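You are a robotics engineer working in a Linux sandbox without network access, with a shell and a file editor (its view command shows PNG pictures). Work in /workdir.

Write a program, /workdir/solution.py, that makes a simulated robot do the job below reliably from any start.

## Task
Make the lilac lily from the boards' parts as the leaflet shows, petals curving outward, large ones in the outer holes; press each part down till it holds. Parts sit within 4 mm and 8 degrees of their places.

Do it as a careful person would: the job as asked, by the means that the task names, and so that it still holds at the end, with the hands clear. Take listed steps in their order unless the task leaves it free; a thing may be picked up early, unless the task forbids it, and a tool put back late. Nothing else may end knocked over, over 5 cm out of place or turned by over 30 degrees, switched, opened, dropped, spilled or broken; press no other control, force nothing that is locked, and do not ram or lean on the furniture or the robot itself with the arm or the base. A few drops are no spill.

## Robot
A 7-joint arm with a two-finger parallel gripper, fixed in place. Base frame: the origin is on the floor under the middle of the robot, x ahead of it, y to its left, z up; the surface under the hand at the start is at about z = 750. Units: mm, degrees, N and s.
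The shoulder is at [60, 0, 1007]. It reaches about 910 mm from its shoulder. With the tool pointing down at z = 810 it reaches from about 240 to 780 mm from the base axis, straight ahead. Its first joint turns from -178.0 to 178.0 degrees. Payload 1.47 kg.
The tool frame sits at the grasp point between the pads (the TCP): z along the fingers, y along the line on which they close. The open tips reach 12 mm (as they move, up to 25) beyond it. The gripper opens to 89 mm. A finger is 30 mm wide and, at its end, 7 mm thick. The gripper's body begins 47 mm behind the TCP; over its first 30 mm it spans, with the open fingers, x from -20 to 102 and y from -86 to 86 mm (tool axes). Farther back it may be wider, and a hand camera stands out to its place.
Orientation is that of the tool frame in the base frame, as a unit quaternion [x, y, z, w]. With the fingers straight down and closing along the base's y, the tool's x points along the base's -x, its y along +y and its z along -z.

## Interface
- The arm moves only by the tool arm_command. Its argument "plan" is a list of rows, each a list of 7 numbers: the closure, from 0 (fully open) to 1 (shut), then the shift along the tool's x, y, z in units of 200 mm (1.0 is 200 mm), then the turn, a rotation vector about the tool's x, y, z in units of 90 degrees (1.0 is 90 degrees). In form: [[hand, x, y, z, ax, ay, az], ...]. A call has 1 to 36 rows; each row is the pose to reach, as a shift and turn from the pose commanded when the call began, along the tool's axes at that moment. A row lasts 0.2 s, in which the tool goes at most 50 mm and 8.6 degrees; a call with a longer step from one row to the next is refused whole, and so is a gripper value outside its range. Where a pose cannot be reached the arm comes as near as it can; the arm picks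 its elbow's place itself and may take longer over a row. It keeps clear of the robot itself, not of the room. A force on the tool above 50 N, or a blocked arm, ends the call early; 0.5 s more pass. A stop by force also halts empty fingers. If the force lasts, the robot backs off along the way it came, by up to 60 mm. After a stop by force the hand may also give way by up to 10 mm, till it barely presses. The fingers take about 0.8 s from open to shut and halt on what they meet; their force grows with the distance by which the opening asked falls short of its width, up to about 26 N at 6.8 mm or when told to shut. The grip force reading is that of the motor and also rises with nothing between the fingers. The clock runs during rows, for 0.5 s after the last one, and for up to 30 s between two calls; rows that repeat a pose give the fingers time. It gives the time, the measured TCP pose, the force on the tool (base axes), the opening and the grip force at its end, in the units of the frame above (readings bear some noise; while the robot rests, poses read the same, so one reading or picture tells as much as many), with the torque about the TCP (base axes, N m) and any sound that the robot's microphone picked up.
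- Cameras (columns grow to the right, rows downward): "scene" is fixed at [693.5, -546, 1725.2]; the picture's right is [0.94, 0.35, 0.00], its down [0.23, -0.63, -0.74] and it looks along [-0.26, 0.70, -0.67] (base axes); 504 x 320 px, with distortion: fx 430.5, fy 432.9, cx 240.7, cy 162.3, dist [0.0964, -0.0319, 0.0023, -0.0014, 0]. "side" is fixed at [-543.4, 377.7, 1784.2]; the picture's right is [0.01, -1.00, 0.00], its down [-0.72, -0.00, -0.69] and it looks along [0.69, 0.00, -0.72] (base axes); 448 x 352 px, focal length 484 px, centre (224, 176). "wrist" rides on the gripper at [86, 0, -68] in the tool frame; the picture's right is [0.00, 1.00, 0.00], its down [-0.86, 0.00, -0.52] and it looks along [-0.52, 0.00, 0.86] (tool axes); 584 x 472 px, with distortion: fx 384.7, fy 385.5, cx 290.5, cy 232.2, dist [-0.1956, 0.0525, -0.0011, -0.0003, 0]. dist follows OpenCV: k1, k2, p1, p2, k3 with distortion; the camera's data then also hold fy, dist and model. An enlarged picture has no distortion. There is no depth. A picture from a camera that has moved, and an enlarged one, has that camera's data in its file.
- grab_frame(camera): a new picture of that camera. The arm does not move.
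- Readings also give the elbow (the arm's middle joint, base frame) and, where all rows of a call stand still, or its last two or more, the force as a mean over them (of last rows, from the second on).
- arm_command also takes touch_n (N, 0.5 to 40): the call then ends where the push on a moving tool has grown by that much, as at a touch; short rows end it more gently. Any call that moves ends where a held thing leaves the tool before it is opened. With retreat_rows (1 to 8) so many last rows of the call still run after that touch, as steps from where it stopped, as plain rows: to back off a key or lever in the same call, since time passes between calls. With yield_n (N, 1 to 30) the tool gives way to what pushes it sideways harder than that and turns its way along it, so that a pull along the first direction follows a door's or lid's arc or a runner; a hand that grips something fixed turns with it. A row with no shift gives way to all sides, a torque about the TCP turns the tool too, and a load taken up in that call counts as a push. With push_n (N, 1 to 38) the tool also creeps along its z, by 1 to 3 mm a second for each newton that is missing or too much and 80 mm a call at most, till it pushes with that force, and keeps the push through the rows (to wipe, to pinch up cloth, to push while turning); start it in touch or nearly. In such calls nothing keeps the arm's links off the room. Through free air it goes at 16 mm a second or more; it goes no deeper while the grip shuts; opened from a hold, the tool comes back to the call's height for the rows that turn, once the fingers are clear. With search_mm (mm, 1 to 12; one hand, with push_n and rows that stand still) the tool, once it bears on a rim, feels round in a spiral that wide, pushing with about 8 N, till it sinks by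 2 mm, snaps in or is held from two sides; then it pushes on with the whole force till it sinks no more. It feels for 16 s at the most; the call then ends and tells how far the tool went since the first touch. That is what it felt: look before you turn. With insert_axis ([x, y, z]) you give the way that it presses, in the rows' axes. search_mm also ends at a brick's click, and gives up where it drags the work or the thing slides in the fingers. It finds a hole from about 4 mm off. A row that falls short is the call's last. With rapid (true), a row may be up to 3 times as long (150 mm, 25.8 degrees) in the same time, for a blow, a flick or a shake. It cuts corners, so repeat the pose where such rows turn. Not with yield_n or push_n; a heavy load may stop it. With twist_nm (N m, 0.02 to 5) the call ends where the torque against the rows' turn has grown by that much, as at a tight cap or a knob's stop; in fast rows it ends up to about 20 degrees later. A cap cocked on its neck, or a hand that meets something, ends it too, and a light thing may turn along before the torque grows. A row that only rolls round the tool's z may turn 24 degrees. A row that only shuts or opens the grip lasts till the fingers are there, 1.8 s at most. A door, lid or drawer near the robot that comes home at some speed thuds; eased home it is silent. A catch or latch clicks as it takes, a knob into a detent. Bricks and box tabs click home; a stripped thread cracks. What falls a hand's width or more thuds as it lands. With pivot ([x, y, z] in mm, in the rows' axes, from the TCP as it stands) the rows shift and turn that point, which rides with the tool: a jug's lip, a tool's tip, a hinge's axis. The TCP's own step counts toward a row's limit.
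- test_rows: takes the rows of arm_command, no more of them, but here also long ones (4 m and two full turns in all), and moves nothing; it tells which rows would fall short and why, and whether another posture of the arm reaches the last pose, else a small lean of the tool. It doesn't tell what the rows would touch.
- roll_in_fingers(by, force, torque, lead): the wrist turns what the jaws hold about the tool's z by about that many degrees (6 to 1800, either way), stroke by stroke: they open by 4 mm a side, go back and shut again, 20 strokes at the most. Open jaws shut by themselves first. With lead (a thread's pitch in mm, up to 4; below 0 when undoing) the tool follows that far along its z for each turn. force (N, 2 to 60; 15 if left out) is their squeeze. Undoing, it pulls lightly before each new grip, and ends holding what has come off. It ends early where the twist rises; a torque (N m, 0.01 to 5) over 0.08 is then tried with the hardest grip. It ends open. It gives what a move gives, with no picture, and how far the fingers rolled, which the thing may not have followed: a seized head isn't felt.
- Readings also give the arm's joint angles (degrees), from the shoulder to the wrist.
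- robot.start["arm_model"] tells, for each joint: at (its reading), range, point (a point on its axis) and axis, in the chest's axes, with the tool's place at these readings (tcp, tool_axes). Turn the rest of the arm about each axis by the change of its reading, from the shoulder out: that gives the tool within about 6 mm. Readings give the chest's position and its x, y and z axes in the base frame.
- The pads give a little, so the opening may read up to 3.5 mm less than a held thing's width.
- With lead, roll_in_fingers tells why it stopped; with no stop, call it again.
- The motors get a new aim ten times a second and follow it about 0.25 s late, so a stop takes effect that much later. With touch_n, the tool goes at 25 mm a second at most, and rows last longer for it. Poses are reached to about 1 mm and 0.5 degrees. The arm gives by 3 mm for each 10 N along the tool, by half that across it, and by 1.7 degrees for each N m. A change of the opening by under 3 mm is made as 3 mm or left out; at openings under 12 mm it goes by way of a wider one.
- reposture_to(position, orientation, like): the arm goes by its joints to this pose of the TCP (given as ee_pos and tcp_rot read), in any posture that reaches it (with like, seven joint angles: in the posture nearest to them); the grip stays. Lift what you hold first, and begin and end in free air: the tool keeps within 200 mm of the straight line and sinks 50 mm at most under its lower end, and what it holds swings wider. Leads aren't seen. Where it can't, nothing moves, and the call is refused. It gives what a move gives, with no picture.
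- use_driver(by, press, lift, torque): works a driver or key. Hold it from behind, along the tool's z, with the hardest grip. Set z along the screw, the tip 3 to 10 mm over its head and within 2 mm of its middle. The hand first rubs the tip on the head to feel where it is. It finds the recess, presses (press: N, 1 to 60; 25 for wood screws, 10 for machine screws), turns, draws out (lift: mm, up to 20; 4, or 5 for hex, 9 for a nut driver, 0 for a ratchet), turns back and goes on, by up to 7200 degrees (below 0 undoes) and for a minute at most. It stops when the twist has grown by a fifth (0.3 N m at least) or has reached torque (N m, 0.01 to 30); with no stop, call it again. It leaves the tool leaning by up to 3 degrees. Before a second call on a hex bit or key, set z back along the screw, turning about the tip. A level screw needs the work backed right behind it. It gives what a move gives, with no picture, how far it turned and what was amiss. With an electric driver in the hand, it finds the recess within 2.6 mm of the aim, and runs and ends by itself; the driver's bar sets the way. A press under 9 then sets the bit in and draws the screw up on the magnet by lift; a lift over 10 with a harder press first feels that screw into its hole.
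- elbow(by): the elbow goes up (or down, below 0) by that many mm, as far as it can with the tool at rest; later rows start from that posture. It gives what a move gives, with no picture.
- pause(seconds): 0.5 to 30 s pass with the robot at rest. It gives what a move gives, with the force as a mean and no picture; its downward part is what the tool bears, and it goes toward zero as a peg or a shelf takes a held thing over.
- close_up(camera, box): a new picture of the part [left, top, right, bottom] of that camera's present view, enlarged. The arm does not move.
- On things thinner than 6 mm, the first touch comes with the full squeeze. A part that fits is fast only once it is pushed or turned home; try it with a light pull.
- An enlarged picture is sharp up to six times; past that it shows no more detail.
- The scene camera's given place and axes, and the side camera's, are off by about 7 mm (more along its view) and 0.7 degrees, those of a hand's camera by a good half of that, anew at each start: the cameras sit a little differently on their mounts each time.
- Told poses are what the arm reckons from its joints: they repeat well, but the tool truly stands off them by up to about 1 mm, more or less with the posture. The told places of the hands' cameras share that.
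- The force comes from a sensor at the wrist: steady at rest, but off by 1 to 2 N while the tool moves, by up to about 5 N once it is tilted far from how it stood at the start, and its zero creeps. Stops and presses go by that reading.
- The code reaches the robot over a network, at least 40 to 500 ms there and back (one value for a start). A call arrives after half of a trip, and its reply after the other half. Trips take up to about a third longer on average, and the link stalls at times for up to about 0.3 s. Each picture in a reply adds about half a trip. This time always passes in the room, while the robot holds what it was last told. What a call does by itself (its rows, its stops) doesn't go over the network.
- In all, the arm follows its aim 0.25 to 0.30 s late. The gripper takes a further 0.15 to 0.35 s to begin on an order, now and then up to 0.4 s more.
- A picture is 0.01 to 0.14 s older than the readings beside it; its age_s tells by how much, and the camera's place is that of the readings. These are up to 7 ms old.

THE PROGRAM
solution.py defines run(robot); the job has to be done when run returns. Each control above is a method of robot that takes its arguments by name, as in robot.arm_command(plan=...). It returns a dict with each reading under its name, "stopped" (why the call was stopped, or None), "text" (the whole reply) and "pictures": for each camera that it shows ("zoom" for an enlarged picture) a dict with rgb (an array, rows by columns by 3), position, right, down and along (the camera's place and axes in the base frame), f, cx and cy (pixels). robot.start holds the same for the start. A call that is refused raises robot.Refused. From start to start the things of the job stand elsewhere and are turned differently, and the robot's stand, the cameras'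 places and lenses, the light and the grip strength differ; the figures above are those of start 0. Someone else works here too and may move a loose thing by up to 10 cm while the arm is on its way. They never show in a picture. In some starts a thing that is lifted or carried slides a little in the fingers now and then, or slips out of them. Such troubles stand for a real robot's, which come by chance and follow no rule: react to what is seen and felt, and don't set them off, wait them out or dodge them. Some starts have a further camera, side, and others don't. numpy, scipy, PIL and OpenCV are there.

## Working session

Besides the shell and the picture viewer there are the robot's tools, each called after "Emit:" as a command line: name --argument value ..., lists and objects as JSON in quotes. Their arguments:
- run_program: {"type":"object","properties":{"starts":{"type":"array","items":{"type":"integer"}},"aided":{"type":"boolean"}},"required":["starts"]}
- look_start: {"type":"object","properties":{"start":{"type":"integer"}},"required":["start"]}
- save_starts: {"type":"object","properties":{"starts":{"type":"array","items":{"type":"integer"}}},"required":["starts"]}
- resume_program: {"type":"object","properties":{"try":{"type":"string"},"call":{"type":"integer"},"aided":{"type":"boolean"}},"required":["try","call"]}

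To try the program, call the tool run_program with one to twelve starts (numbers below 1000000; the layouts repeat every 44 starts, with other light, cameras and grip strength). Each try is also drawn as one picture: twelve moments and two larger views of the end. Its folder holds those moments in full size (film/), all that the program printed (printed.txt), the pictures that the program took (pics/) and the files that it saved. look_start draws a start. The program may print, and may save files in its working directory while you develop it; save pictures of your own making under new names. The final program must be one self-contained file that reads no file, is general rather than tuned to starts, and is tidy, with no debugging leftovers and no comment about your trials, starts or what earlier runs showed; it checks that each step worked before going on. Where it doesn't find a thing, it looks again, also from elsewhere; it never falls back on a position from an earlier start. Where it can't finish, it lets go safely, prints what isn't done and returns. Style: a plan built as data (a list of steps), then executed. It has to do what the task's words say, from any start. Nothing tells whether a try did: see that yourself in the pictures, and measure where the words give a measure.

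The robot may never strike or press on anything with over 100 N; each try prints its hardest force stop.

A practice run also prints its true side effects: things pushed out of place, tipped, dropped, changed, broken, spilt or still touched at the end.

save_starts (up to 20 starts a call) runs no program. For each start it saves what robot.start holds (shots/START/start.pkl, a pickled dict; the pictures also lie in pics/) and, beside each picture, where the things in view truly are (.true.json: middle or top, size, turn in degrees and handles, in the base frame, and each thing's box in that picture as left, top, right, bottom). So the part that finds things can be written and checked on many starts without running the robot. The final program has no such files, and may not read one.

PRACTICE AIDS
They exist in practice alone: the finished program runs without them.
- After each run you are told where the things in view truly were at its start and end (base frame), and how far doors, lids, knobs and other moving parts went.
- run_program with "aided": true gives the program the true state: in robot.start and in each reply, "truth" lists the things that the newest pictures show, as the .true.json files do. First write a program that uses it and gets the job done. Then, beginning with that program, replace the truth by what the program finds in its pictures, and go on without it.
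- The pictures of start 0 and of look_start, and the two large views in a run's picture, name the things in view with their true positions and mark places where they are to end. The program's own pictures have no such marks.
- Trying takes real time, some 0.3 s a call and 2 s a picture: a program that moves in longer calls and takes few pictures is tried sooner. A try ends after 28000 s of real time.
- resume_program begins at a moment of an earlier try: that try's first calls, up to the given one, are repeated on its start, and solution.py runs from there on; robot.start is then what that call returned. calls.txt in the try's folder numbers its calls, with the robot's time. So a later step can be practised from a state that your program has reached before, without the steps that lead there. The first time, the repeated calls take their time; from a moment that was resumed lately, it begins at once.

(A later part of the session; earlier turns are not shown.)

```bash
cd /workdir && cat src/80_hands.py src/90_plan.py; cat dev/at.py dev/trace.py dev/spy.py tools/build.sh
```

```text
# ---------------------------------------------------------------- doing it

class Florist:
    """Carries out the steps."""

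    def __init__(self, bench):
        self.bench, self.arm = bench, bench.arm
        self.grip = self.lay_up = self.seen_opening = None
        self.measured = False
        self.tried_grips, self.placings = [], []

    def carry_out(self, step):
        """Picks and places until a part is home."""
        self.tried_grips = []
        for _ in range(24):
            try:
                if not self.bench.held:
                    self.pick_up(self.choose_pick(step))
                if self.put_down(step):
                    return
            except Setback as setback:
                print(f"{step.part.name}: {setback}")
        raise Stuck(f"the {step.part.name} could not be put in its place")

    def choose_pick(self, step):
        """The pick that takes a part farthest without being awkward, or one that clears the way."""
        bench = self.bench
        parts = bench.locate(step.part)
        neighbours = [other for other in bench.loose_parts() if other not in parts
                      and any(Space(part.skin).part_gap(other.skin) < 30 for part in parts)]
        for candidates, leeway, budget in ((parts, ROOMY, 105 + 20 * len(self.tried_grips)),
                                           (parts + neighbours, ROOMY, np.inf), (parts, TIGHT, np.inf)):
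            planners = [Planner(bench, step, part, leeway) for part in candidates]
            for choices in zip_longest(*(p.destinations(p.part.pose[2, :3]) for p in planners)):
                picks = [planner.best_pick(seats, self.tried_grips)
                         for planner, seats in zip(planners, choices) if seats]
                picks = [pick for pick in picks if pick and (pick.cost < budget or not pick.seat.depth)]
                if picks:
                    return min(picks, key=lambda pick: pick.cost)
        raise Stuck(f"no {step.part.name} could be {'gripped' if parts else 'found'}")

    def pick_up(self, pick):
        bench, arm, part = self.bench, self.arm, pick.part
        self.grip, self.placings, self.seen_opening = pick.grip, [], None
        self.tried_grips.append(pick.grip)
        if not bench.travel(pick.posture):
            raise Setback("there is no way to it")
        bench.open_wide()
        before = part.skin
        match = Fit([part], bench.views(before), bench.things, NUDGED).solve(4)
        if match < part.kind.likely or length(part.skin - before).mean() > 6:
            self.tried_grips.pop()
            bench.look_again(part.kind.colour, before.mean(0))
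            raise Setback("it was not where it had been seen")
        tool = pick_pose(part, pick.grip)[0]
        sunk = 1.5 - min(hand_height(tool, pick.opening), hand_height(tool, closed_opening(pick.grip)))
        tool = shift(max(0, sunk) * Z) @ tool
        arm.fingers(pick.opening)
        came_near, unloaded = arm.move(tool @ shift(-35 * Z)), arm.force[2]
        if not (came_near and arm.move(tool, 4, touch_n=5)) and length((tool - arm.tool)[:3, 3]) > 3:
            self.lose(part, "the fingers met something")
        arm.fingers(pick.grip.shut)
        arm.rows(np.zeros((3, 6)))
        bench.things.remove(part)
        bench.held, self.measured, self.lay_up = part, bool(pick.seat.depth), part.pose[2, :3]
        part.pose, part.tool = arm.tool @ inverse(pick.grip.hold), arm.tool
        self.lift(tool, unloaded)
        self.check_hold()

    def lift(self, start, unloaded):
        """Lifts the gripped part, unless something heavier comes along."""
        arm = self.arm
        arm.move(shift(12 * Z) @ start, 5)
        if arm.force[2] < unloaded - 1.2:
            arm.move(start, 3, touch_n=12)
            self.lose(self.bench.held, "it is caught")
        if not arm.move(shift(LIFT * Z) @ start, 10):
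            arm.move(shift(LIFT * Z) @ start, 10)

    def feels_part(self):
        return self.arm.opening > 1.5 and self.arm.squeeze > 0.35

    def check_hold(self, also=np.zeros((0, 3))):
        """Makes sure that the part is in the fingers. If it is bound for a hole, measures how it
        sits there, and returns the views, which also show the given points."""
        bench, arm, part = self.bench, self.arm, self.bench.held
        part.follow(arm.tool)
        part.scale = np.clip(arm.opening / self.grip.width, FLATTEST, 1)
        expected, views = part.pose, bench.views(np.vstack([part.skin, also])) if self.measured else []
        if views and self.fit_in_hand(views) > part.kind.likely - 0.1 * self.feels_part():
            self.seen_opening = arm.opening
            return views
        part.pose = expected
        if not self.feels_part():
            self.lose(part, "it is not in the fingers")
        if views and abs(arm.opening - (self.seen_opening or self.grip.width)) > 2:
            self.measured = False
            raise Setback("it sits askew in the fingers")
        return views

    def fit_in_hand(self, views):
        """The part is squashed between the pads, and may have slid down or swivelled there."""
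        bench, arm, part = self.bench, self.arm, self.bench.held
        downhill = np.degrees(np.arctan2(-arm.tool[2, 0], -arm.tool[2, 2]))
        pads = arm.tool @ shift(12 * Z) @ spin(1, downhill)
        slips = [pads @ shift(slide * Z) @ spin(1, swivel) @ inverse(pads) @ part.pose
                 for swivel in (0, 20, -20, 45, -45) for slide in (0, 12)]
        return best_fit(part, slips, views, bench.things, 8, pads=pads,
                        freedom=CARRIED if self.seen_opening else GRIPPED)

    @property
    def hold(self):
        """The tool's pose as seen from the foot of the held part."""
        return inverse(self.bench.held.foot) @ self.bench.held.tool

    def lose(self, part, why):
        """Lets go, and looks where the part is now."""
        self.let_go()
        self.bench.forget(part)
        self.bench.look_again(part.kind.colour, np.r_[part.middle[:2], TABLE + 20], 300)
        raise Setback(why)

    def put_down(self, step):
        """Takes the held part home if it can, else to where it can be gripped better."""
        bench, arm, part = self.bench, self.arm, self.bench.held
        seat = self.carry(step)
        self.line_up(seat)
        snaps, unloaded = arm.snaps, arm.force[2]
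        if seat.depth:
            self.insert(seat, unloaded)
        self.lower(seat, 3 * (self.grip.rolls and seat.depth > 0), 4, 3)
        if seat.final and step.press:
            self.press_home(seat, step.press, snaps, unloaded)
        snaps = arm.snaps
        self.let_go()
        if seat.final and arm.snaps >= snaps:
            bench.flower.append(part)
        self.inspect(part, seat, part in bench.flower and step.press > 0)
        return part in bench.flower

    def carry(self, step):
        """Carries the part to the best kind of seat that has not failed too often in this grip."""
        bench = self.bench
        bench.glance_at(bench.the(HOLDER), bench.fixed)
        planner = Planner(bench, step, bench.held, TIGHT)
        grip = self.grip._replace(lead=self.hold)
        for rank, seats in enumerate(planner.destinations(self.lay_up)):
            if seats and self.placings.count(rank) < 3 and (self.measured or not seats[0].depth):
                placing = planner.best_placing(seats, grip, self.arm.joints)
                self.placings.append(rank)
                try:
                    if placing and bench.travel(placing.posture):
                        return placing.seat
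                except Setback:
                    self.check_hold()
                    raise
        raise Stuck(f"there is nowhere to put the {bench.held.kind.name}")

    def above(self, seat, height):
        return shift(height * Z) @ seat.pose @ self.hold

    def foot_offset(self, seat):
        return (self.arm.tool @ inverse(self.hold) - seat.pose)[:3, 3]

    def sight(self, seat):
        """Measures the held part and its seat in the same pictures."""
        bench, planned = self.bench, seat.pose
        around = np.vstack([thing.skin for thing in bench.group(seat.base)])
        views = self.check_hold(around[length(around - planned[:3, 3]) < 70])
        if seat.depth:
            bench.confirm(seat.base, views)
        if length((seat.pose - planned)[:3, 3]) > 10:
            self.back_out(seat, "its seat has been moved")

    def line_up(self, seat):
        """Brings the part over the seat."""
        arm = self.arm
        for _ in range(4):
            self.sight(seat)
            goal = self.above(seat, seat.depth + HOVER)
            near = length((goal - arm.tool)[:3, 3]) < 30 and turn_between(goal, arm.tool) < 10
            if arm.move(goal, 5, touch_n=4) and near:
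                return
        self.back_out(seat, "it could not be lined up")

    def lower(self, seat, height, force, step):
        """Goes down to a height over the seat, or to a touch; tells whether it got there."""
        self.arm.move_by((height - self.foot_offset(seat)[2]) * Z, step, touch_n=force)
        return self.foot_offset(seat)[2] < height + 2

    def insert(self, seat, unloaded):
        """Starts the part on its way in, and looks that it is in. At a second try it feels for the hole."""
        arm = self.arm
        self.lower(seat, seat.depth - 9, 3, 2)
        if self.foot_offset(seat)[2] > seat.depth - 4:
            arm.press(6, unloaded, **({"search_mm": 4} if self.placings[-1] in self.placings[:-1] else {}))
        self.sight(seat)
        offset = self.foot_offset(seat)
        if offset[2] > seat.depth - 4 or length(offset[:2]) > 6:
            self.back_out(seat, "it did not find the hole")

    def press_home(self, seat, force, snaps, unloaded):
        """Presses till the part snaps in; if nothing is heard, tries it with a light pull."""
        arm = self.arm
        for more in (0, 8):
            if arm.snaps == snaps:
                arm.press(force + more, unloaded)
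        pressed = arm.tool
        if arm.snaps == snaps:
            if arm.move_by(8 * Z, 1, touch_n=5):
                self.back_out(seat, "it did not snap in")
            arm.move(pressed, 3)

    def back_out(self, seat, why):
        self.arm.move_by((seat.depth + HOVER + 20 - self.foot_offset(seat)[2]) * Z, 10)
        raise Setback(why)

    def let_go(self):
        """Opens the fingers and draws the hand back till it is clear."""
        bench, arm, part = self.bench, self.arm, self.bench.held
        if part:
            part.pose, part.scale = arm.tool @ inverse(self.hold), 1.0
            bench.things.append(part)
            bench.held = None
        arm.fingers(max(arm.asked, release_opening(self.grip)))
        arm.move(arm.aim @ shift(-bench.space().way_out(arm.tool, arm.opening) * Z), 12)

    def inspect(self, part, seat, fast):
        """Looks where a part has ended up that was let go on a seat. One that is fast cannot be gone."""
        bench, spot = self.bench, apply(seat.pose, part.kind.shape.middle)
        poses, clearly = [seat.pose, part.pose], part.kind.likely + 0.2
        bench.open_wide()
        views = bench.views(np.vstack([surroundings(spot, 75), part.skin]))
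        if seat.depth:
            bench.confirm(seat.base, views)
            poses += [seat.pose @ spin(2, yaw) for yaw in range(0, 360, 20) if not fast]
        if coloured_share(views, part.kind.colour, part.skin)[1].mean() < 1.7:
            views = bench.look_at(spot, 230, views)
        match = best_fit(part, poses, views, bench.things)
        if match < clearly:
            part.pose, views = seat.pose, bench.survey(spot, 280)
            bench.find_again(seat.base, views)
            match = best_fit(part, [seat.pose, *poses], views, bench.things)
        if fast and match < clearly:
            part.pose = seat.pose
        elif match < part.kind.likely:
            bench.forget(part)
            bench.find_parts(part.kind.colour, views, spot, 170)
        askew = turn_between(part.pose, seat.pose) if part.kind in BLADES else between(part.pose[:3, 2], Z)
        if part in bench.flower and (askew > 7 or length((part.pose - seat.pose)[:3, 3]) > 4):
            bench.flower.remove(part)

    def review(self):
        """Looks at the flower from several sides, whether all its petals are still there."""
        bench = self.bench
        views = bench.survey(bench.the(CALYX).middle, 300)
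        bench.find_again(bench.the(HOLDER), views)
        for petal in [part for part in bench.flower if part.kind in BLADES]:
            share, count = coloured_share(views, lilac, petal.skin)
            if (share * count).sum() < 0.4 * count.sum():
                bench.forget(petal)

    def withdraw(self, step):
        """Lays down what is still held, and takes the hand clear."""
        bench, arm = self.bench, self.arm
        self.measured, self.placings = False, []
        with suppress(Setback, Stuck):
            if bench.held:
                self.put_down(step)
        if bench.held:
            arm.move_by((TABLE - arm.tool[2, 3]) * Z, 5, touch_n=3)
            self.let_go()
        with suppress(Setback):
            bench.travel(tucked(arm.joints))


# ---------------------------------------------------------------- the plan

# A part goes on a base, in one of the places (spot on the base, turn from the thing it is facing),
# goes on or in by depth, and is pressed with so many newtons till it snaps; with 0, it slides home.
Step = namedtuple("Step", "part base facing places depth press")


def any_turn(height, every=15):
    return [(height * Z, yaw) for yaw in range(0, 360, every)]


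def curving_outward(radius, first):
    return [(spot, heading(spot) - 90) for spot in ring(radius, first, 20.5)]


PLAN = [Step(STEM, HOLDER, HOLDER, any_turn(20), 30, 22),
        Step(LEAVES, STEM, STEM, any_turn(75), 65, 0),
        Step(CALYX, STEM, LEAVES, any_turn(126, 60), 14, 26),
        *[Step(LARGE, CALYX, CALYX, curving_outward(16.5, 90), 17.5, 16)] * 3,
        *[Step(SMALL, CALYX, CALYX, curving_outward(10.5, 30), 17.5, 16)] * 3,
        Step(STAMENS, CALYX, CALYX, any_turn(20.5), 17.5, 16)]


def outstanding(bench):
    """The steps whose parts are not in the flower."""
    built = [thing.kind for thing in bench.flower]
    return [step for k, step in enumerate(PLAN) if PLAN[:k + 1].count(step) > built.count(step.part)]


def run(robot):
    bench = Bench(robot, [step.part for step in PLAN])
    florist, step = Florist(bench), PLAN[0]
    try:
        bench.take_stock()
        for _ in range(3):
            for step in outstanding(bench):
                florist.carry_out(step)
            florist.review()
            if not outstanding(bench):
                break
    except (Setback, Stuck) as trouble:
        print(trouble)
    florist.withdraw(step)
    if outstanding(bench):
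        print("Not done:", ", ".join(step.part.name for step in outstanding(bench)))
    else:
        print("The lily is complete.")
__name__='x';exec(open('/workdir/tools/ov.py').read())
from functools import lru_cache
@lru_cache(2)
def RS(run):return replies(run),states(run)
def bench_at(run,i,first=False):
    R,S=RS(run);st=[s for s in S if s[0]<=i][-1]
    if first:st=[s for s in S if s[0]==st[0]][0]
    rb=Replay(R,0);b=Bench(rb,[s.part for s in PLAN]);b.arm.read(next(R[j][2] for j in range(i,-1,-1) if 'gripper_width' in R[j][2]),np.eye(4))
    b.things=things(st);b.flower=[b.things[k] for k in st[3]];b.leaflet=next(s for s in S if s[4] is not None)[4][1]
    fence(b)
    for c in [b.wrist]+b.fixed:c.mount[:]=st[1][c.name]
    if st[5] is not None:b.held=b.things.pop();b.held.follow(b.arm.tool)
    return b
def step_of(kind):return next(s for s in PLAN if s.part is kind)

_NAME={'holder':'stem holder','petal board':'petal board','stem board':'stem board','stem':'taped lily','leaf pair':'leaf pair','calyx':'calyx','large petal':'large lily','small petal':'small lily','stamen bunch':'lily stamen'}
def _err(th):
    c=th.kind.shape.corners;m=(c.min(0)+c.max(0))/2
    if th.kind.freedom is FLAT:m[2]=c[:,2].max()/2
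    c=apply(th.pose,m);t=[t for t in _SPY[0].last if _NAME[th.kind.name] in t['name']]
    o='%s@%s'%(th.kind.name,np.round(th.pose[:3,3],1))
    if not t:return o+' tilt %.0f yaw %.0f'%(between(th.pose[:3,2],Z),heading(th.pose[:3,0]))
    t=min(t,key=lambda t:length(c-t['centre']))
    return o+' err%s tilt %.0f/%.0f yaw %.0f/%.0f'%(c-t['centre'],between(th.pose[:3,2],Z),t['tilt'],heading(th.pose[:3,0]),t['yaw'])
_SPY=[];_B=[]
def _state():
    b=_B[0];return [(t.kind.name,t.pose.copy(),t.tool,t.scale) for t in b.things+([b.held] if b.held else [])]
def _wrap(cls,name,after=None,before=None):
    f=getattr(cls,name)
    def g(self,*a,**k):
        if before:log('>',name,before(self,*a,**k))
        t=_time.process_time();r=f(self,*a,**k);t=_time.process_time()-t
        if after:log('<',name,after(self,r,*a,**k),'cpu %.1f'%t if t>1.5 else '')
        if _B:
            b=_B[0];_pickle.dump((_NOW[0],{c.name:c.mount.copy() for c in [b.wrist]+b.fixed},_state(),[b.things.index(t) for t in b.flower],[b.masts,b.leaflet] if name=='take_stock' else None,inverse(b.held.tool)@b.held.pose if b.held else None),_ST);_ST.flush()
        return r
    setattr(cls,name,g)
_ST=open('states.pkl','wb')
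_solve=Fit.solve
import sys as _sys
def _s(self,*a):
    r=_solve(self,*a);c=_sys._getframe(1).f_code.co_name
    if c not in('recognise','best_fit','discover','<genexpr>','<listcomp>','<lambda>'):log('    fit',c,'%.2f'%r,self.motion[:6],'sc %.2f'%self.things[0].scale,_err(self.things[-1]))
    return r
Fit.solve=_s
_bf=best_fit
def best_fit(t,*a,**k):
    r=_bf(t,*a,**k);log('    fit',_sys._getframe(1).f_code.co_name,'%.2f'%r,'sc %.2f'%t.scale,_err(t));return r
_wrap(Bench,'take_stock',lambda s,r:'%s\n      '%[untwist(c.mount) for c in [s.wrist]+s.fixed]+'\n      '.join(map(_err,s.things)))
_wrap(Bench,'look_again',lambda s,r,c,*a:'\n      '.join(_err(t) for t in s.loose_parts() if t.kind.colour is c),lambda s,*a:a[1:])
_wrap(Florist,'choose_pick',lambda s,p,*a:'%s cost %.0f/%.0f up %s hold %s z %s w %.1f open %.0f tilt %.0f'%(_err(p.part),p.cost,p.grip.cost,100*p.part.pose[2,:3],p.grip.hold[:3,3],100*p.grip.hold[:3,2],p.grip.width,p.opening,between(pick_pose(p.part,p.grip)[0][:3,2],-Z)))
_wrap(Florist,'check_hold',lambda s,r,*a:untwist(inverse(s.bench.held.tool)@s.bench.held.pose@s.grip.hold))
_wrap(Florist,'line_up',None,lambda s,seat:'%s %s final=%s up %s yaw %.0f'%(seat.base.kind.name,seat.spot,seat.final,100*seat.turn[2,:3],heading(seat.turn[:3,0])))
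_wrap(Bench,'find_again',lambda s,r,b,*a:_err(s.group(b)[0]))
_wrap(Florist,'lower',lambda s,r,seat,*a:'%s h %.1f'%(r,s.foot_offset(seat)[2]))
_wrap(Florist,'insert',lambda s,r,seat,*a:s.foot_offset(seat))
_wrap(Florist,'inspect',lambda s,r,part,seat,*a:'%s %s up %s'%(part in s.bench.flower or (not seat.final and part in s.bench.things and length((part.pose-seat.pose)[:3,3])<5),untwist(inverse(seat.pose)@part.pose),100*part.pose[2,:3]))
_wrap(Florist,'carry_out',lambda s,r,st:'======== %s %s'%(st.part.name,r))
_print=print
def print(*a):_print('%d %.0fs'%tuple(_NOW),*a);log('PRINT',*a)
_init=Bench.__init__
def _i(s,*a):_init(s,*a);_B.append(s)
Bench.__init__=_i
_run=run
def run(robot):
    _SPY.append(Spy(robot))
    try:_run(_SPY[0])
    except _Enough:print('time limit')


# ---- development only
import pickle as _pickle, time as _time
np.set_printoptions(precision=1,suppress=True,linewidth=200)
_LOG=open('log.txt','w');_NOW=[0,0]
def log(*a):_LOG.write('%4d %6.1f '%tuple(_NOW)+' '.join(('%.2f'%x if isinstance(x,float) else str(x)) for x in a)+'\n');_LOG.flush()
class _Enough(Exception):pass
class Spy:
    def __init__(s,robot):
        s.r=robot;s.Refused=robot.Refused;s.start=dict(robot.start);s.truth={};s.last=[];s.f=open('replies.pkl','wb')
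        if 'wrist' not in s.start.get('pictures',{}):
            s.start['pictures']={c:robot.grab_frame(camera=c)['pictures'][c] for c in ('wrist','scene','side')}
        s.keep('start',{},s.start)
    def keep(s,name,kw,r):
        _pickle.dump((name,kw,dict(r)),s.f);s.f.flush()
        T=r.get('truth') or [];s.last=T+[t for t in s.last if all(t['name']!=u['name'] or ('petal' in t['name'] and 'lily' in t['name'] and length(np.subtract(t['centre'],u['centre']))>25) for u in T)][:40]
    def __getattr__(s,name):
        def call(**kw):
            t=_NOW[1]
            if t>_LIMIT:raise _Enough()
            try:r=getattr(s.r,name)(**kw)
            except s.Refused as e:
                log('  ! refused',name,str(e)[:150],np.array(kw.get('like',[])),'from',s.q);_pickle.dump((name,kw,str(e)),s.f);raise
            _NOW[0]+=1;_NOW[1]=r.get('time_s',t);s.keep(name,kw,r)
            if name=='reposture_to':log('  . swing',np.array(r['joint angles']),'dq %.0f'%abs(np.array(kw['like'])-s.q).max(),'dt %.1f'%(_NOW[1]-t),'off %.0f'%abs(np.array(kw['like'])-r['joint angles']).max(),r['stopped'] or '')
            if name=='arm_command':log('  . rows',len(kw['plan']),{k:v for k,v in kw.items() if k not in('plan','insert_axis')},np.array(r['ee_pos']),'F',np.array(r['ft_force']),'w',r['gripper_width'],r['gripper_force'],r.get('heard') or '',(r['stopped'] or '')[:60],'SHORT' if 'out of reach' in r['text'] else '')
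            if 'joint angles' in r:s.q=np.array(r['joint angles'])
            return r
        if name=='q':return np.array(s.start['joint angles'])
        return call
#!/bin/bash
# build.sh [limit_s] [extra files]: development build with logging; "final" for the clean file
cd /workdir
if [ "$1" = final ]; then cat src/*.py > solution.py; else L=${1:-2400}; shift; (cat src/*.py dev/spy.py; echo "_LIMIT=$L"; cat dev/trace.py "$@") > solution.py; fi
python -m py_compile solution.py && wc -l solution.py
```

```bash
cd /workdir && cp -r src src028 && python tools/tr.py '028*' | cut -c1-230; cat tools/ed.py; cat /tmp/r.py; cat dev/why.py | head -50
```

```text
== 028_start10
26 stem c9 up[2 3 100] h[0 0 135] w6.0 t2: 6.1/27.2 m.84 [0 -1 1 0 0 -1] |43 HOME press SNAP F9@54 => T up[-1 -1 100] ***88.3s
62 leaf c28 up[0 -1 100] h[0 0 33] w14.0 t1: LEFT 12.0/1.4 m.84 [0 -1 1 1 1 0] |80 HOME => T up[-1 0 100] ***132.1s
95 calyx c25 up[-54 -54 65] h[-2 -2 41] w46.0 t35: 45.6/27.2 m.63 [1 -1 1 0 -4 -2] |114 HOME press SNAP F13@125 F8@126 => T up[-2 -1 100] ***179.8s
134 large c47 up[32 -56 76] h[0 13 78] w37.3 t20: 17.3/28.1 m.92 [-1 -3 3 -1 2 -1] |152 STAND => T up[0 -5 100]
167 large c15 up[0 -5 100] h[0 22 72] w37.3 t3: 17.6/24.2 m.91 [0 -2 1 0 -1 1] |184 HOME 17.6/23.9 m.65 [4 -2 1 0 -2 1] press SNAP F8@195 => T up[0 0 100] ***265.2s
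203 large c81 up[-91 -25 33] h[-14 38 69] w14.8 t38: 5.6/27.2 m.75 [-1 -2 -2 0 1 4] |222 STAND 5.6/27.1 m.49 [-6 -1 4 0 11 4] => T up[1 -14 99]
237 large c24 up[1 -14 99] h[0 29 76] w37.3 t8: 17.6/24.5 m.88 [-1 -1 1 2 1 2] |255 HOME press SNAP F9@266 => T up[-1 -2 100] ***358.1s
273 large c81 up[-91 -25 33] h[-14 19 57] w12.6 t29: 5.1/27.1 m.75 [1 -1 2 -1 -7 7] |292 STAND => T up[-2 -9 100]
307 large c18 up[-2 -9 100] h[0 29 76] w37.3 t5: 17.6/24.0 m.84 [-1 0 1 1 0 1] |325 HOME 17.6/23.7 m.59 [-4 1 3 1 -1 1] press SNAP F9@336 => T up[0 -4 100] ***447.1s
344 small c59 up[-79 -52 31] h[-17 10 66] w11.6 t26: 4.8/25.6 m.74 [-1 1 1 -4 -2 2] |363 STAND 4.8/25.6 m.68 [-3 0 1 -4 5 2] press => T up[1 -6 100]
379 small c52 up[1 -6 100] h[0 10 91] w27.1 t26: 12.8/28.5 m.90 [0 -3 0 0 0 0] |399 HOME 12.8/28.5 m.48 [0 -2 2 0 -4 0] press 12.8/28.1 m.67 [-2 0 1 0 1 0] !415 small petal: it did not find the hole |418 HOME press SNAP F9@433 => 
441 small c59 up[90 -40 19] h[19 10 67] w11.6 t32: 4.5/25.7 m.75 [-2 -2 0 6 1 -2] |459 STAND => T up[3 -9 100]
474 small c54 up[3 -9 100] h[0 10 91] w27.1 t25: 12.8/28.1 m.81 [1 0 0 -3 0 -3] |494 HOME press SNAP => T up[0 1 100] ***662.3s
516 small c91 up[-82 -53 21] h[-15 5 56] w9.8 t20: 4.0/26.1 m.79 [1 -1 5 2 2 -1] |535 STAND 4.0/26.1 m.72 [2 -1 4 2 -2 -1] press => T up[4 -9 100]
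551 small c59 up[4 -9 100] h[0 13 92] w27.1 t10: 12.8/28.2 m.90 [0 -2 0 0 0 1] |570 HOME press SNAP F9@585 => T up[0 0 100] ***766.2s
601 stamen c29 up[0 0 100] h[0 0 105] w19.8 t0: 20.8/28.2 m.20 [0 0 0 0 0 0] |619 HOME press !634 stamen bunch: it did not find the hole |637 HOME SEARCH !652 stamen bunch: it did not find the hole |655 HOME 20.3/27.9 m.29 [-1 1 -
690 stamen c28 up[3 0 100] h[0 0 105] w19.8 t2: 20.8/27.6 m.59 [0 0 1 -1 0 -1] |712 HOME 20.8/27.6 m.22 [-1 0 10 -1 -2 -1] 20.8/27.6 m.23 [-1 0 22 -1 -2 -1] 20.8/28.0 m.22 [-1 0 34 -1 0 -1] press F9@727 press F13@731 F7@732 !736 s
828 stamen c23 up[4 -1 100] h[0 0 105] w20.0 t2: 20.8/27.7 m.34 [1 1 0 1 -1 0] |848 HOME 20.8/27.7 m.28 [-4 1 -2 1 20 0] press !863 stamen bunch: it did not find the hole |866 HOME 20.3/27.2 m.20 [-7 2 -2 1 38 0] !883 stamen bunch
935 stamen c25 up[1 -5 100] h[0 0 105] w19.8 t3: 20.8/27.9 m.48 [0 -1 0 0 1 2] |954 HOME 20.8/28.1 m.20 [4 -1 1 -1 -22 2] 20.3/28.1 m.23 [4 -1 1 -1 -18 2] press SNAP F8@973 => T up[0 0 100] ***1262.9s !997 The lily is complete.
== 028_start17
26 stem c13 up[2 3 100] h[0 0 135] w6.0 t2: 6.1/26.7 m.90 [0 -1 0 0 0 2] |43 HOME press SNAP F8@54 => T up[1 0 100] ***95.3s
61 leaf c14 up[0 0 100] h[0 0 30] w14.0 t0: LEFT 12.9/0.9 m.73 [0 0 0 0 0 0] |78 HOME 12.9/1.2 m.49 [0 0 -1 0 -3 0] => T up[0 1 100] ***130.6s
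93 calyx c10 up[-1 3 100] h[0 0 42] w45.9 t2: 45.6/28.2 m.72 [1 -1 -1 1 -1 0] |111 HOME press SNAP F12@125 => T up[0 -1 100] ***169.4s
142 large c16 up[-1 -6 100] h[0 29 76] w37.3 t4: 17.3/28.0 m.81 [0 -2 1 3 0 1] |159 HOME press SNAP F7@170 => T up[0 -1 100] ***218.9s
177 large c70 up[-91 -25 32] h[-14 19 57] w12.6 t29: 5.1/26.1 m.82 [2 -1 2 -2 -6 5] |196 STAND press => T up[-1 -12 99]
221 large c14 up[-1 -12 99] h[0 22 72] w37.3 t7: 17.7/23.5 m.71 [-1 -1 1 0 0 0] |239 HOME press SNAP F9@250 => T up[1 0 100] ***300.0s
257 large c98 up[-91 -24 33] h[-26 26 64] w12.2 t20: !258 large petal: there is no way to it
258 large c99 up[-91 -24 33] h[-26 26 64] w12.2 t20: !258 large petal: there is no way to it
258 large c116 up[-91 -24 33] h[-24 28 64] w12.5 t13: !258 large petal: there is no way to it
258 large c123 up[-91 -24 33] h[-26 12 49] w10.9 t6: !279 large petal: the fingers met something
279 large c122 up[-91 -24 33] h[-28 27 65] w12.2 t20: 4.8/25.9 m.87 [-1 0 -2 0 3 8] |300 STAND => F up[-9 -13 99]
324 large c27 up[-9 -13 99] h[0 22 78] w37.3 t9: 17.7/26.2 m.69 [-1 -1 2 4 1 4] |342 HOME press SNAP F8@353 => T up[0 0 100] ***409.6s
360 small c76 up[-81 -50 31] h[-22 11 69] w11.6 t26: 4.4/26.4 m.81 [3 -2 -3 -4 -3 8] |378 STAND => T up[-1 -11 99]
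396 small c50 up[-1 -11 99] h[0 -9 76] w27.1 t24: 12.9/28.3 m.71 [0 0 1 3 -1 2] |418 HOME 12.9/28.3 m.73 [-1 0 -2 4 6 2] press !433 small petal: it did not find the hole |437 STAND 12.9/28.1 m.67 [1 -1 -1 3 2 2] press => T up[-4 -
472 small c53 up[-4 -6 100] h[0 2 90] w27.1 t12: 12.9/27.9 m.78 [0 -2 0 0 1 4] |490 HOME press !505 small petal: it did not find the hole |508 HOME SEARCH SNAP => T up[-1 0 100] ***580.8s
528 small c43 up[-84 -51 21] h[-17 5 55] w9.6 t3: 4.4/25.9 m [0 0 0 0 0 0] |543 REST => F up[-83 -51 22]
560 small c65 up[-83 -51 22] h[-19 14 72] w12.5 t35: 4.8/26.0 m.58 [0 -2 -2 -2 4 7] |578 STAND => T up[0 -10 99]
596 small c63 up[0 -10 99] h[0 13 92] w27.1 t9: 12.9/28.0 m.65 [0 -1 0 0 -1 2] |615 HOME press SNAP F8@630 => T up[0 0 100] ***711.9s
645 small c178 up[-62 -72 29] h[-27 11 66] w11.2 t10: !646 small petal: there is no way to it
646 small c203 up[-62 -72 29] h[-27 11 66] w11.2 t10: !646 small petal: there is no way to it
646 small c228 up[-62 -72 29] h[-27 11 66] w11.2 t10: !646 small petal: there is no way to it
646 small c253 up[-62 -72 29] h[-27 11 66] w11.2 t10: !646 small petal: there is no way to it
646 small c278 up[-62 -72 29] h[-27 11 66] w11.2 t10: !646 small petal: there is no way to it
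646 small c303 up[-62 -72 29] h[-27 11 66] w11.2 t10: !646 small petal: there is no way to it
646 small c328 up[-62 -72 29] h[-27 11 66] w11.2 t10: !646 small petal: there is no way to it
646 small c353 up[-62 -72 29] h[-27 11 66] w11.2 t10: !646 small petal: there is no way to it
646 small c378 up[-62 -72 29] h[-27 11 66] w11.2 t10: !646 small petal: there is no way to it
646 small c403 up[-62 -72 29] h[-27 11 66] w11.2 t10: !646 small petal: there is no way to it
646 small c428 up[-62 -72 29] h[-27 11 66] w11.2 t10: !646 small petal: there is no way to it
646 small c453 up[-62 -72 29] h[-27 11 66] w11.2 t10: !646 small petal: there is no way to it
646 small c478 up[-62 -72 29] h[-27 11 66] w11.2 t10: !646 small petal: there is no way to it
646 small c503 up[-62 -72 29] h[-27 11 66] w11.2 t10: !646 small petal: there is no way to it
646 small c528 up[-62 -72 29] h[-27 11 66] w11.2 t10: !646 small petal: there is no way to it
646 small c553 up[-62 -72 29] h[-27 11 66] w11.2 t10: !646 small petal: there is no way to it
646 small c578 up[-62 -72 29] h[-27 11 66] w11.2 t10: !646 small petal: there is no way to it
646 small c603 up[-62 -72 29] h[-27 11 66] w11.2 t10: !646 small petal: there is no way to it
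646 small c628 up[-62 -72 29] h[-27 11 66] w11.2 t10: !646 small petal: there is no way to it
646 small c653 up[-62 -72 29] h[-27 11 66] w11.2 t10: !646 small petal: there is no way to it
646 small c678 up[-62 -72 29] h[-27 11 66] w11.2 t10: !646 small petal: there is no way to it
646 small c703 up[-62 -72 29] h[-27 11 66] w11.2 t10: !646 small petal: there is no way to it
646 small c728 up[-62 -72 29] h[-27 11 66] w11.2 t10: !646 small petal: there is no way to it
646 small c753 up[-62 -72 29] h[-27 11 66] w11.2 t10: !646 small petal: there is no way to it !646 the small petal could not be put in its place !647 Not done: small petal, stamen bunch
== 028_start24
26 stem c8 up[2 2 100] h[0 0 135] w6.0 t2: 6.0/26.5 m.90 [0 1 -1 0 0 -2] |43 HOME press SNAP F12@54 => T up[0 0 100] ***97.8s
62 leaf c18 up[0 -1 100] h[0 0 36] w14.0 t0: LEFT 12.4/1.2 m.85 [0 0 1 0 0 0] |80 HOME => T up[0 0 100] ***144.2s
95 calyx c10 up[-2 -2 100] h[0 0 42] w45.9 t1: 46.0/28.2 m.85 [0 0 1 0 0 -1] |112 HOME press SNAP F16@123 F9@124 => T up[0 -1 100] ***191.6s
131 large c19 up[0 -6 100] h[0 22 72] w37.3 t3: 17.2/27.8 m.93 [-1 0 3 1 1 0] |149 HOME press SNAP F9@160 => T up[0 -1 100] ***247.9s
168 large c16 up[0 -7 100] h[0 29 76] w37.3 t4: 17.2/27.7 m.89 [1 0 1 2 0 0] |185 HOME press SNAP F10@196 => T up[0 -1 100] ***299.8s
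204 large c71 up[-91 -25 33] h[-15 26 63] w13.3 t31: 5.2/26.9 m.85 [0 1 -1 -2 -1 3] |223 STAND => T up[-2 -6 100]
238 large c22 up[-2 -6 100] h[0 22 72] w37.3 t3: 17.2/28.0 m.88 [0 1 2 0 0 -1] |257 HOME press SNAP F10@268 => T up[1 0 100] ***402.4s
276 small c63 up[-6 -5 100] h[0 -9 76] w27.1 t27: !289 small petal: it was not where it had been seen
289 small c79 up[-83 -51 21] h[-22 15 75] w12.5 t36: 4.4/25.8 m.91 [1 -1 -2 -4 -1 8] |307 STAND => T up[-3 -9 100]
322 small c52 up[-3 -9 100] h[0 -9 76] w27.1 t25: 12.8/28.1 m.87 [0 1 1 0 0 0] |341 HOME press SNAP F9@356 => T up[-1 2 100] ***533.4s
365 small c96 up[36 91 -18] h[16 45 89] w10.6 t38: 3.6/25.8 m [0 0 0 0 0 0] |381 REST => F up[90 -38 19]
399 small c118 up[90 -38 19] h[20 3 48] w9.2 t8: !400 small petal: there is no way to it
400 small c143 up[90 -38 19] h[20 3 48] w9.2 t8: !400 small petal: there is no way to it
400 small c149 up[-85 -49 20] h[-27 8 61] w10.8 t1: 4.4/26.1 m.71 [0 -3 -1 -10 2 3] |421 STAND => T up[2 -11 99]
439 small c66 up[2 -11 99] h[0 13 92] w27.1 t9: 12.8/27.7 m.91 [0 0 1 -1 0 0] !473 small petal: it is not in the fingers
473 small c170 up[90 -38 19] h[20 3 48] w9.2 t8: 4.0/26.2 m.85 [-2 0 -2 -3 1 0] |493 STAND => T up[-1 -5 100]
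508 small c50 up[-1 -5 100] h[0 3 88] w27.1 t27: 12.8/28.1 m.90 [0 -1 0 0 1 0] |528 HOME press SNAP F10@543 => T up[0 -5 100] ***817.1s
551 small c90 up[0 97 -25] h[3 50 92] w9.3 t38: 3.2/24.8 m [0 0 0 0 0 0] THUD !578 small petal: it is not in the fingers !650 no small petal could be found !651 Not done: small petal, stamen bunch
== 028_start7
26 stem c8 up[2 3 100] h[0 0 135] w6.0 t2: 6.1/27.2 m.89 [0 0 0 0 0 -1] |43 HOME press SNAP F13@54 F8@55 => T up[0 0 100] ***92.6s
63 leaf c53 up[0 -2 100] h[-68 -3 35] w20.4 t0: !86 leaf pair: it is caught
86 leaf c54 up[0 -1 100] h[66 -6 35] w21.8 t0: !108 leaf pair: it is caught
108 leaf c55 up[0 1 100] h[-67 4 35] w20.5 t0: !131 leaf pair: it is caught
131 leaf c57 up[0 0 100] h[-66 -6 35] w21.8 t0: !154 leaf pair: it is caught
154 leaf c60 up[0 0 100] h[-60 -10 35] w28.0 t0: !176 leaf pair: it is caught
176 leaf c61 up[0 0 100] h[60 10 35] w28.1 t0: !198 leaf pair: it is caught
198 leaf c68 up[0 0 100] h[69 -4 35] w18.2 t30: !220 leaf pair: it is caught
220 leaf c54 up[1 0 100] h[-68 -1 39] w19.7 t0: F24@227 !238 leaf pair: the fingers met something
238 leaf c81 up[-1 0 100] h[48 1 36] w24.7 t25: F30@245 THUD !256 leaf pair: the fingers met something
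256 leaf c70 up[0 1 100] h[-59 -2 37] w21.5 t25: !280 leaf pair: it is caught
280 leaf c65 up[0 1 100] h[59 1 37] w20.7 t25: !302 leaf pair: it is caught
302 leaf c19 up[0 1 100] h[-6 0 32] w14.0 t15: 12.2/1.3 m.82 [1 0 0 1 -1 0] |319 HOME => T up[-1 1 100] ***527.7s
334 calyx c14 up[0 -2 100] h[-2 -2 41] w46.0 t14: 46.1/27.7 m.72 [0 0 0 0 0 -1] |352 HOME press press SNAP F16@365 F10@366 F7@367 => T up[0 -1 100] ***580.9s
374 large c75 up[-95 -24 21] h[-14 19 57] w12.6 t34: 5.1/26.4 m.77 [-1 0 4 -3 -5 4] |393 STAND => T up[-2 -9 100]
408 large c11 up[-2 -9 100] h[0 22 72] w37.3 t5: 17.3/26.5 m.85 [-1 0 1 1 0 0] |426 HOME press SNAP F11@437 F7@438 => T up[0 -1 100] ***673.1s
445 large c69 up[-91 -25 33] h[-14 19 57] w12.6 t28: 5.1/26.2 m.75 [0 -1 3 -4 -7 5] |464 STAND => T up[-1 -12 99]
479 large c17 up[-1 -12 99] h[0 26 76] w37.3 t8: 17.3/27.3 m.84 [-1 -1 2 0 0 -1] |497 HOME press SNAP F11@508 F8@509 => T up[0 -1 100] ***777.0s
525 large c77 up[-74 -33 59] h[-20 28 65] w13.3 t20: 4.5/25.9 m.79 [-3 -2 5 -3 -1 11] |544 STAND !551 large petal: its seat has been moved |554 STAND LEFT !574 large petal: it is not in the fingers
574 large c30 up[-1 -11 99] h[0 26 76] w37.3 t9: 17.3/27.6 m.92 [1 0 1 0 0 0] |593 HOME press SNAP F12@604 F8@605 => T up[-1 -1 100] ***892.1s
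613 small c57 up[89 -40 19] h[19 10 67] w11.6 t31: 4.5/26.3 m.80 [-1 1 -2 2 4 -3] |631 STAND => T up[1 -8 100]
646 small c57 up[1 -8 100] h[0 13 92] w27.1 t10: 13.1/28.3 m.75 [0 -3 0 -3 0 2] |665 HOME 13.1/28.3 m.45 [1 -4 6 -3 -6 2] press F7@680 press F15@684 F10@685 F8@686 !689 small petal: it did not snap in |692 HOME 4.8/25.7 m.39 [2 -4
767 small c57 up[-83 -51 22] h[-19 7 61] w10.6 t29: 3.8/25.7 m.81 [-1 -2 -2 -1 -2 3] |786 STAND => T up[-2 -8 100]
801 small c46 up[-2 -8 100] h[0 -2 85] w27.1 t26: 12.8/27.4 m.90 [1 0 1 0 0 -1] |821 HOME press SNAP F11@836 F7@837 => T up[0 0 100] ***1215.5s
853 small c75 up[1 97 -26] h[9 48 87] w10.9 t38: F7@863 3.5/25.0 m [0 0 0 0 0 0] !881 small petal: it is not in the fingers
881 small c64 up[-83 -52 21] h[-17 10 66] w11.6 t32: !881 small petal: there is no way to it
881 small c88 up[-83 -52 21] h[-17 10 66] w11.6 t32: 4.5/26.2 m.83 [-1 0 1 5 0 4] |900 STAND 4.5/26.2 m.63 [-2 -1 2 5 4 3] press 3.8/25.7 m.57 [1 -1 3 5 1 4] => T up[-5 -9 100]
916 small c57 up[-5 -9 100] h[0 12 94] w27.1 t6: 12.8/27.8 m.85 [0 -1 1 0 0 1] |934 HOME press SNAP F10@949 F7@950 => T up[1 -1 100] ***1362.7s
957 small c36 up[-86 -50 10] h[-26 2 72] w6.1 t0: 3.8/25.4 m [0 0 0 0 0 0] |974 REST => F up[-82 -52 23]
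982 small c61 up[-82 -52 23] h[-19 10 67] w11.6 t31: 4.5/25.9 m.65 [0 0 -1 -4 2 4] |1001 STAND press => T up[-4 -11 99]
1017 small c60 up[-4 -11 99] h[0 16 93] w27.1 t7: 12.8/27.8 m.83 [0 0 0 0 0 0] |1036 HOME press SNAP F10@1051 !1052 time limit
def sub(p,a,b):
    p='/workdir/'+(p if '/' in p else __import__('glob').glob('/workdir/src/'+p+'*')[0][9:])
    s=open(p).read()
    assert s.count(a)==1,(p,s.count(a),a)
    open(p,'w').write(s.replace(a,b))
def cut(p,a,b,new):
    "replace from marker a up to (not including) marker b (None: the end)"
    p='/workdir/'+(p if '/' in p else __import__('glob').glob('/workdir/src/'+p+'*')[0][9:])
    s=open(p).read()
    assert s.count(a)==1,(p,s.count(a),a)
    i=s.index(a);j=len(s) if b is None else s.index(b,i+1)
    open(p,'w').write(s[:i]+new+s[j:])
exec(open('/workdir/dev/at.py').read())
for run,i,k in (('027_start13',504,SMALL),('027_start13',317,LARGE),('027_start7',634,SMALL),('027_start7',425,SMALL),('027_start7',472,SMALL),('027_start19',466,SMALL)):
    b=bench_at(run,i);f=Florist(b);p=f.choose_pick(step_of(k));sp=b.space();a=b.arm;o=a.opening
    print(run,i,'from',a.joints,a.tool[:3,3],'to',p.posture,forward(p.posture)[0][:3,3],'open',o,'rooms',[round(sp.room_along(q,q,o,None)) for q in (a.joints,p.posture)],'narrow',round(sp.room_along(p.posture,p.posture,p.opening,None)),sp.route(a.joints,p.posture,o,None) is not None)
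exec(open('/workdir/dev/plantest.py').read().split("if __name__")[0])
from collections import Counter
def why(b,part):
    P=Planner(b,PLAN[3],part);C=Counter()
    for g in grips_of(part.kind):
        t=part.pose@g.hold
        if between(t[:3,2],-Z)>65 or not(g.rolls or abs(t[2,1])<.7):continue
        tool,w=pick_pose(part,g);o=w+PLAY;k='F' if g.rolls else 'E'
        if min(hand_height(tool,o),hand_height(tool,.7*g.width))<1.5:C[k+'table']+=1
        elif P.space.hand_gap(tool,o,APPROACH,closing=True)<1.5 or P.space.hand_gap(tool,.7*g.width)<1.5:C[k+'others']+=1
        elif P.own.hand_gap(inverse(part.pose)@tool,o)<1.5:C[k+'own']+=1
        elif P.space.posture(tool@shift(-APPROACH*Z),A.joints,[tool,shift(LIFT*Z)@tool]) is None:C[k+'ik']+=1
        else:C[k+'OK']+=1
    return C
if __name__=='__main__':
  for s in sys.argv[1:]:
    b=load(s);all_=list(b.things)
    for p in b.loose_parts():
        if p.kind in (STEM,STAMENS):continue
        b.things=[t for t in all_ if t is p or t.kind.freedom is FLAT];C=why(b,p)
        if C['FOK']+C['EOK']<12:print(s,p.kind.name,p.middle,'r %.0f'%length(p.middle[:2]),'on board',apply(inverse(b.things[0].pose),p.middle),'up',100*p.pose[2,:3],'low %.1f'%p.skin[:,2].min(),dict(C))
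```

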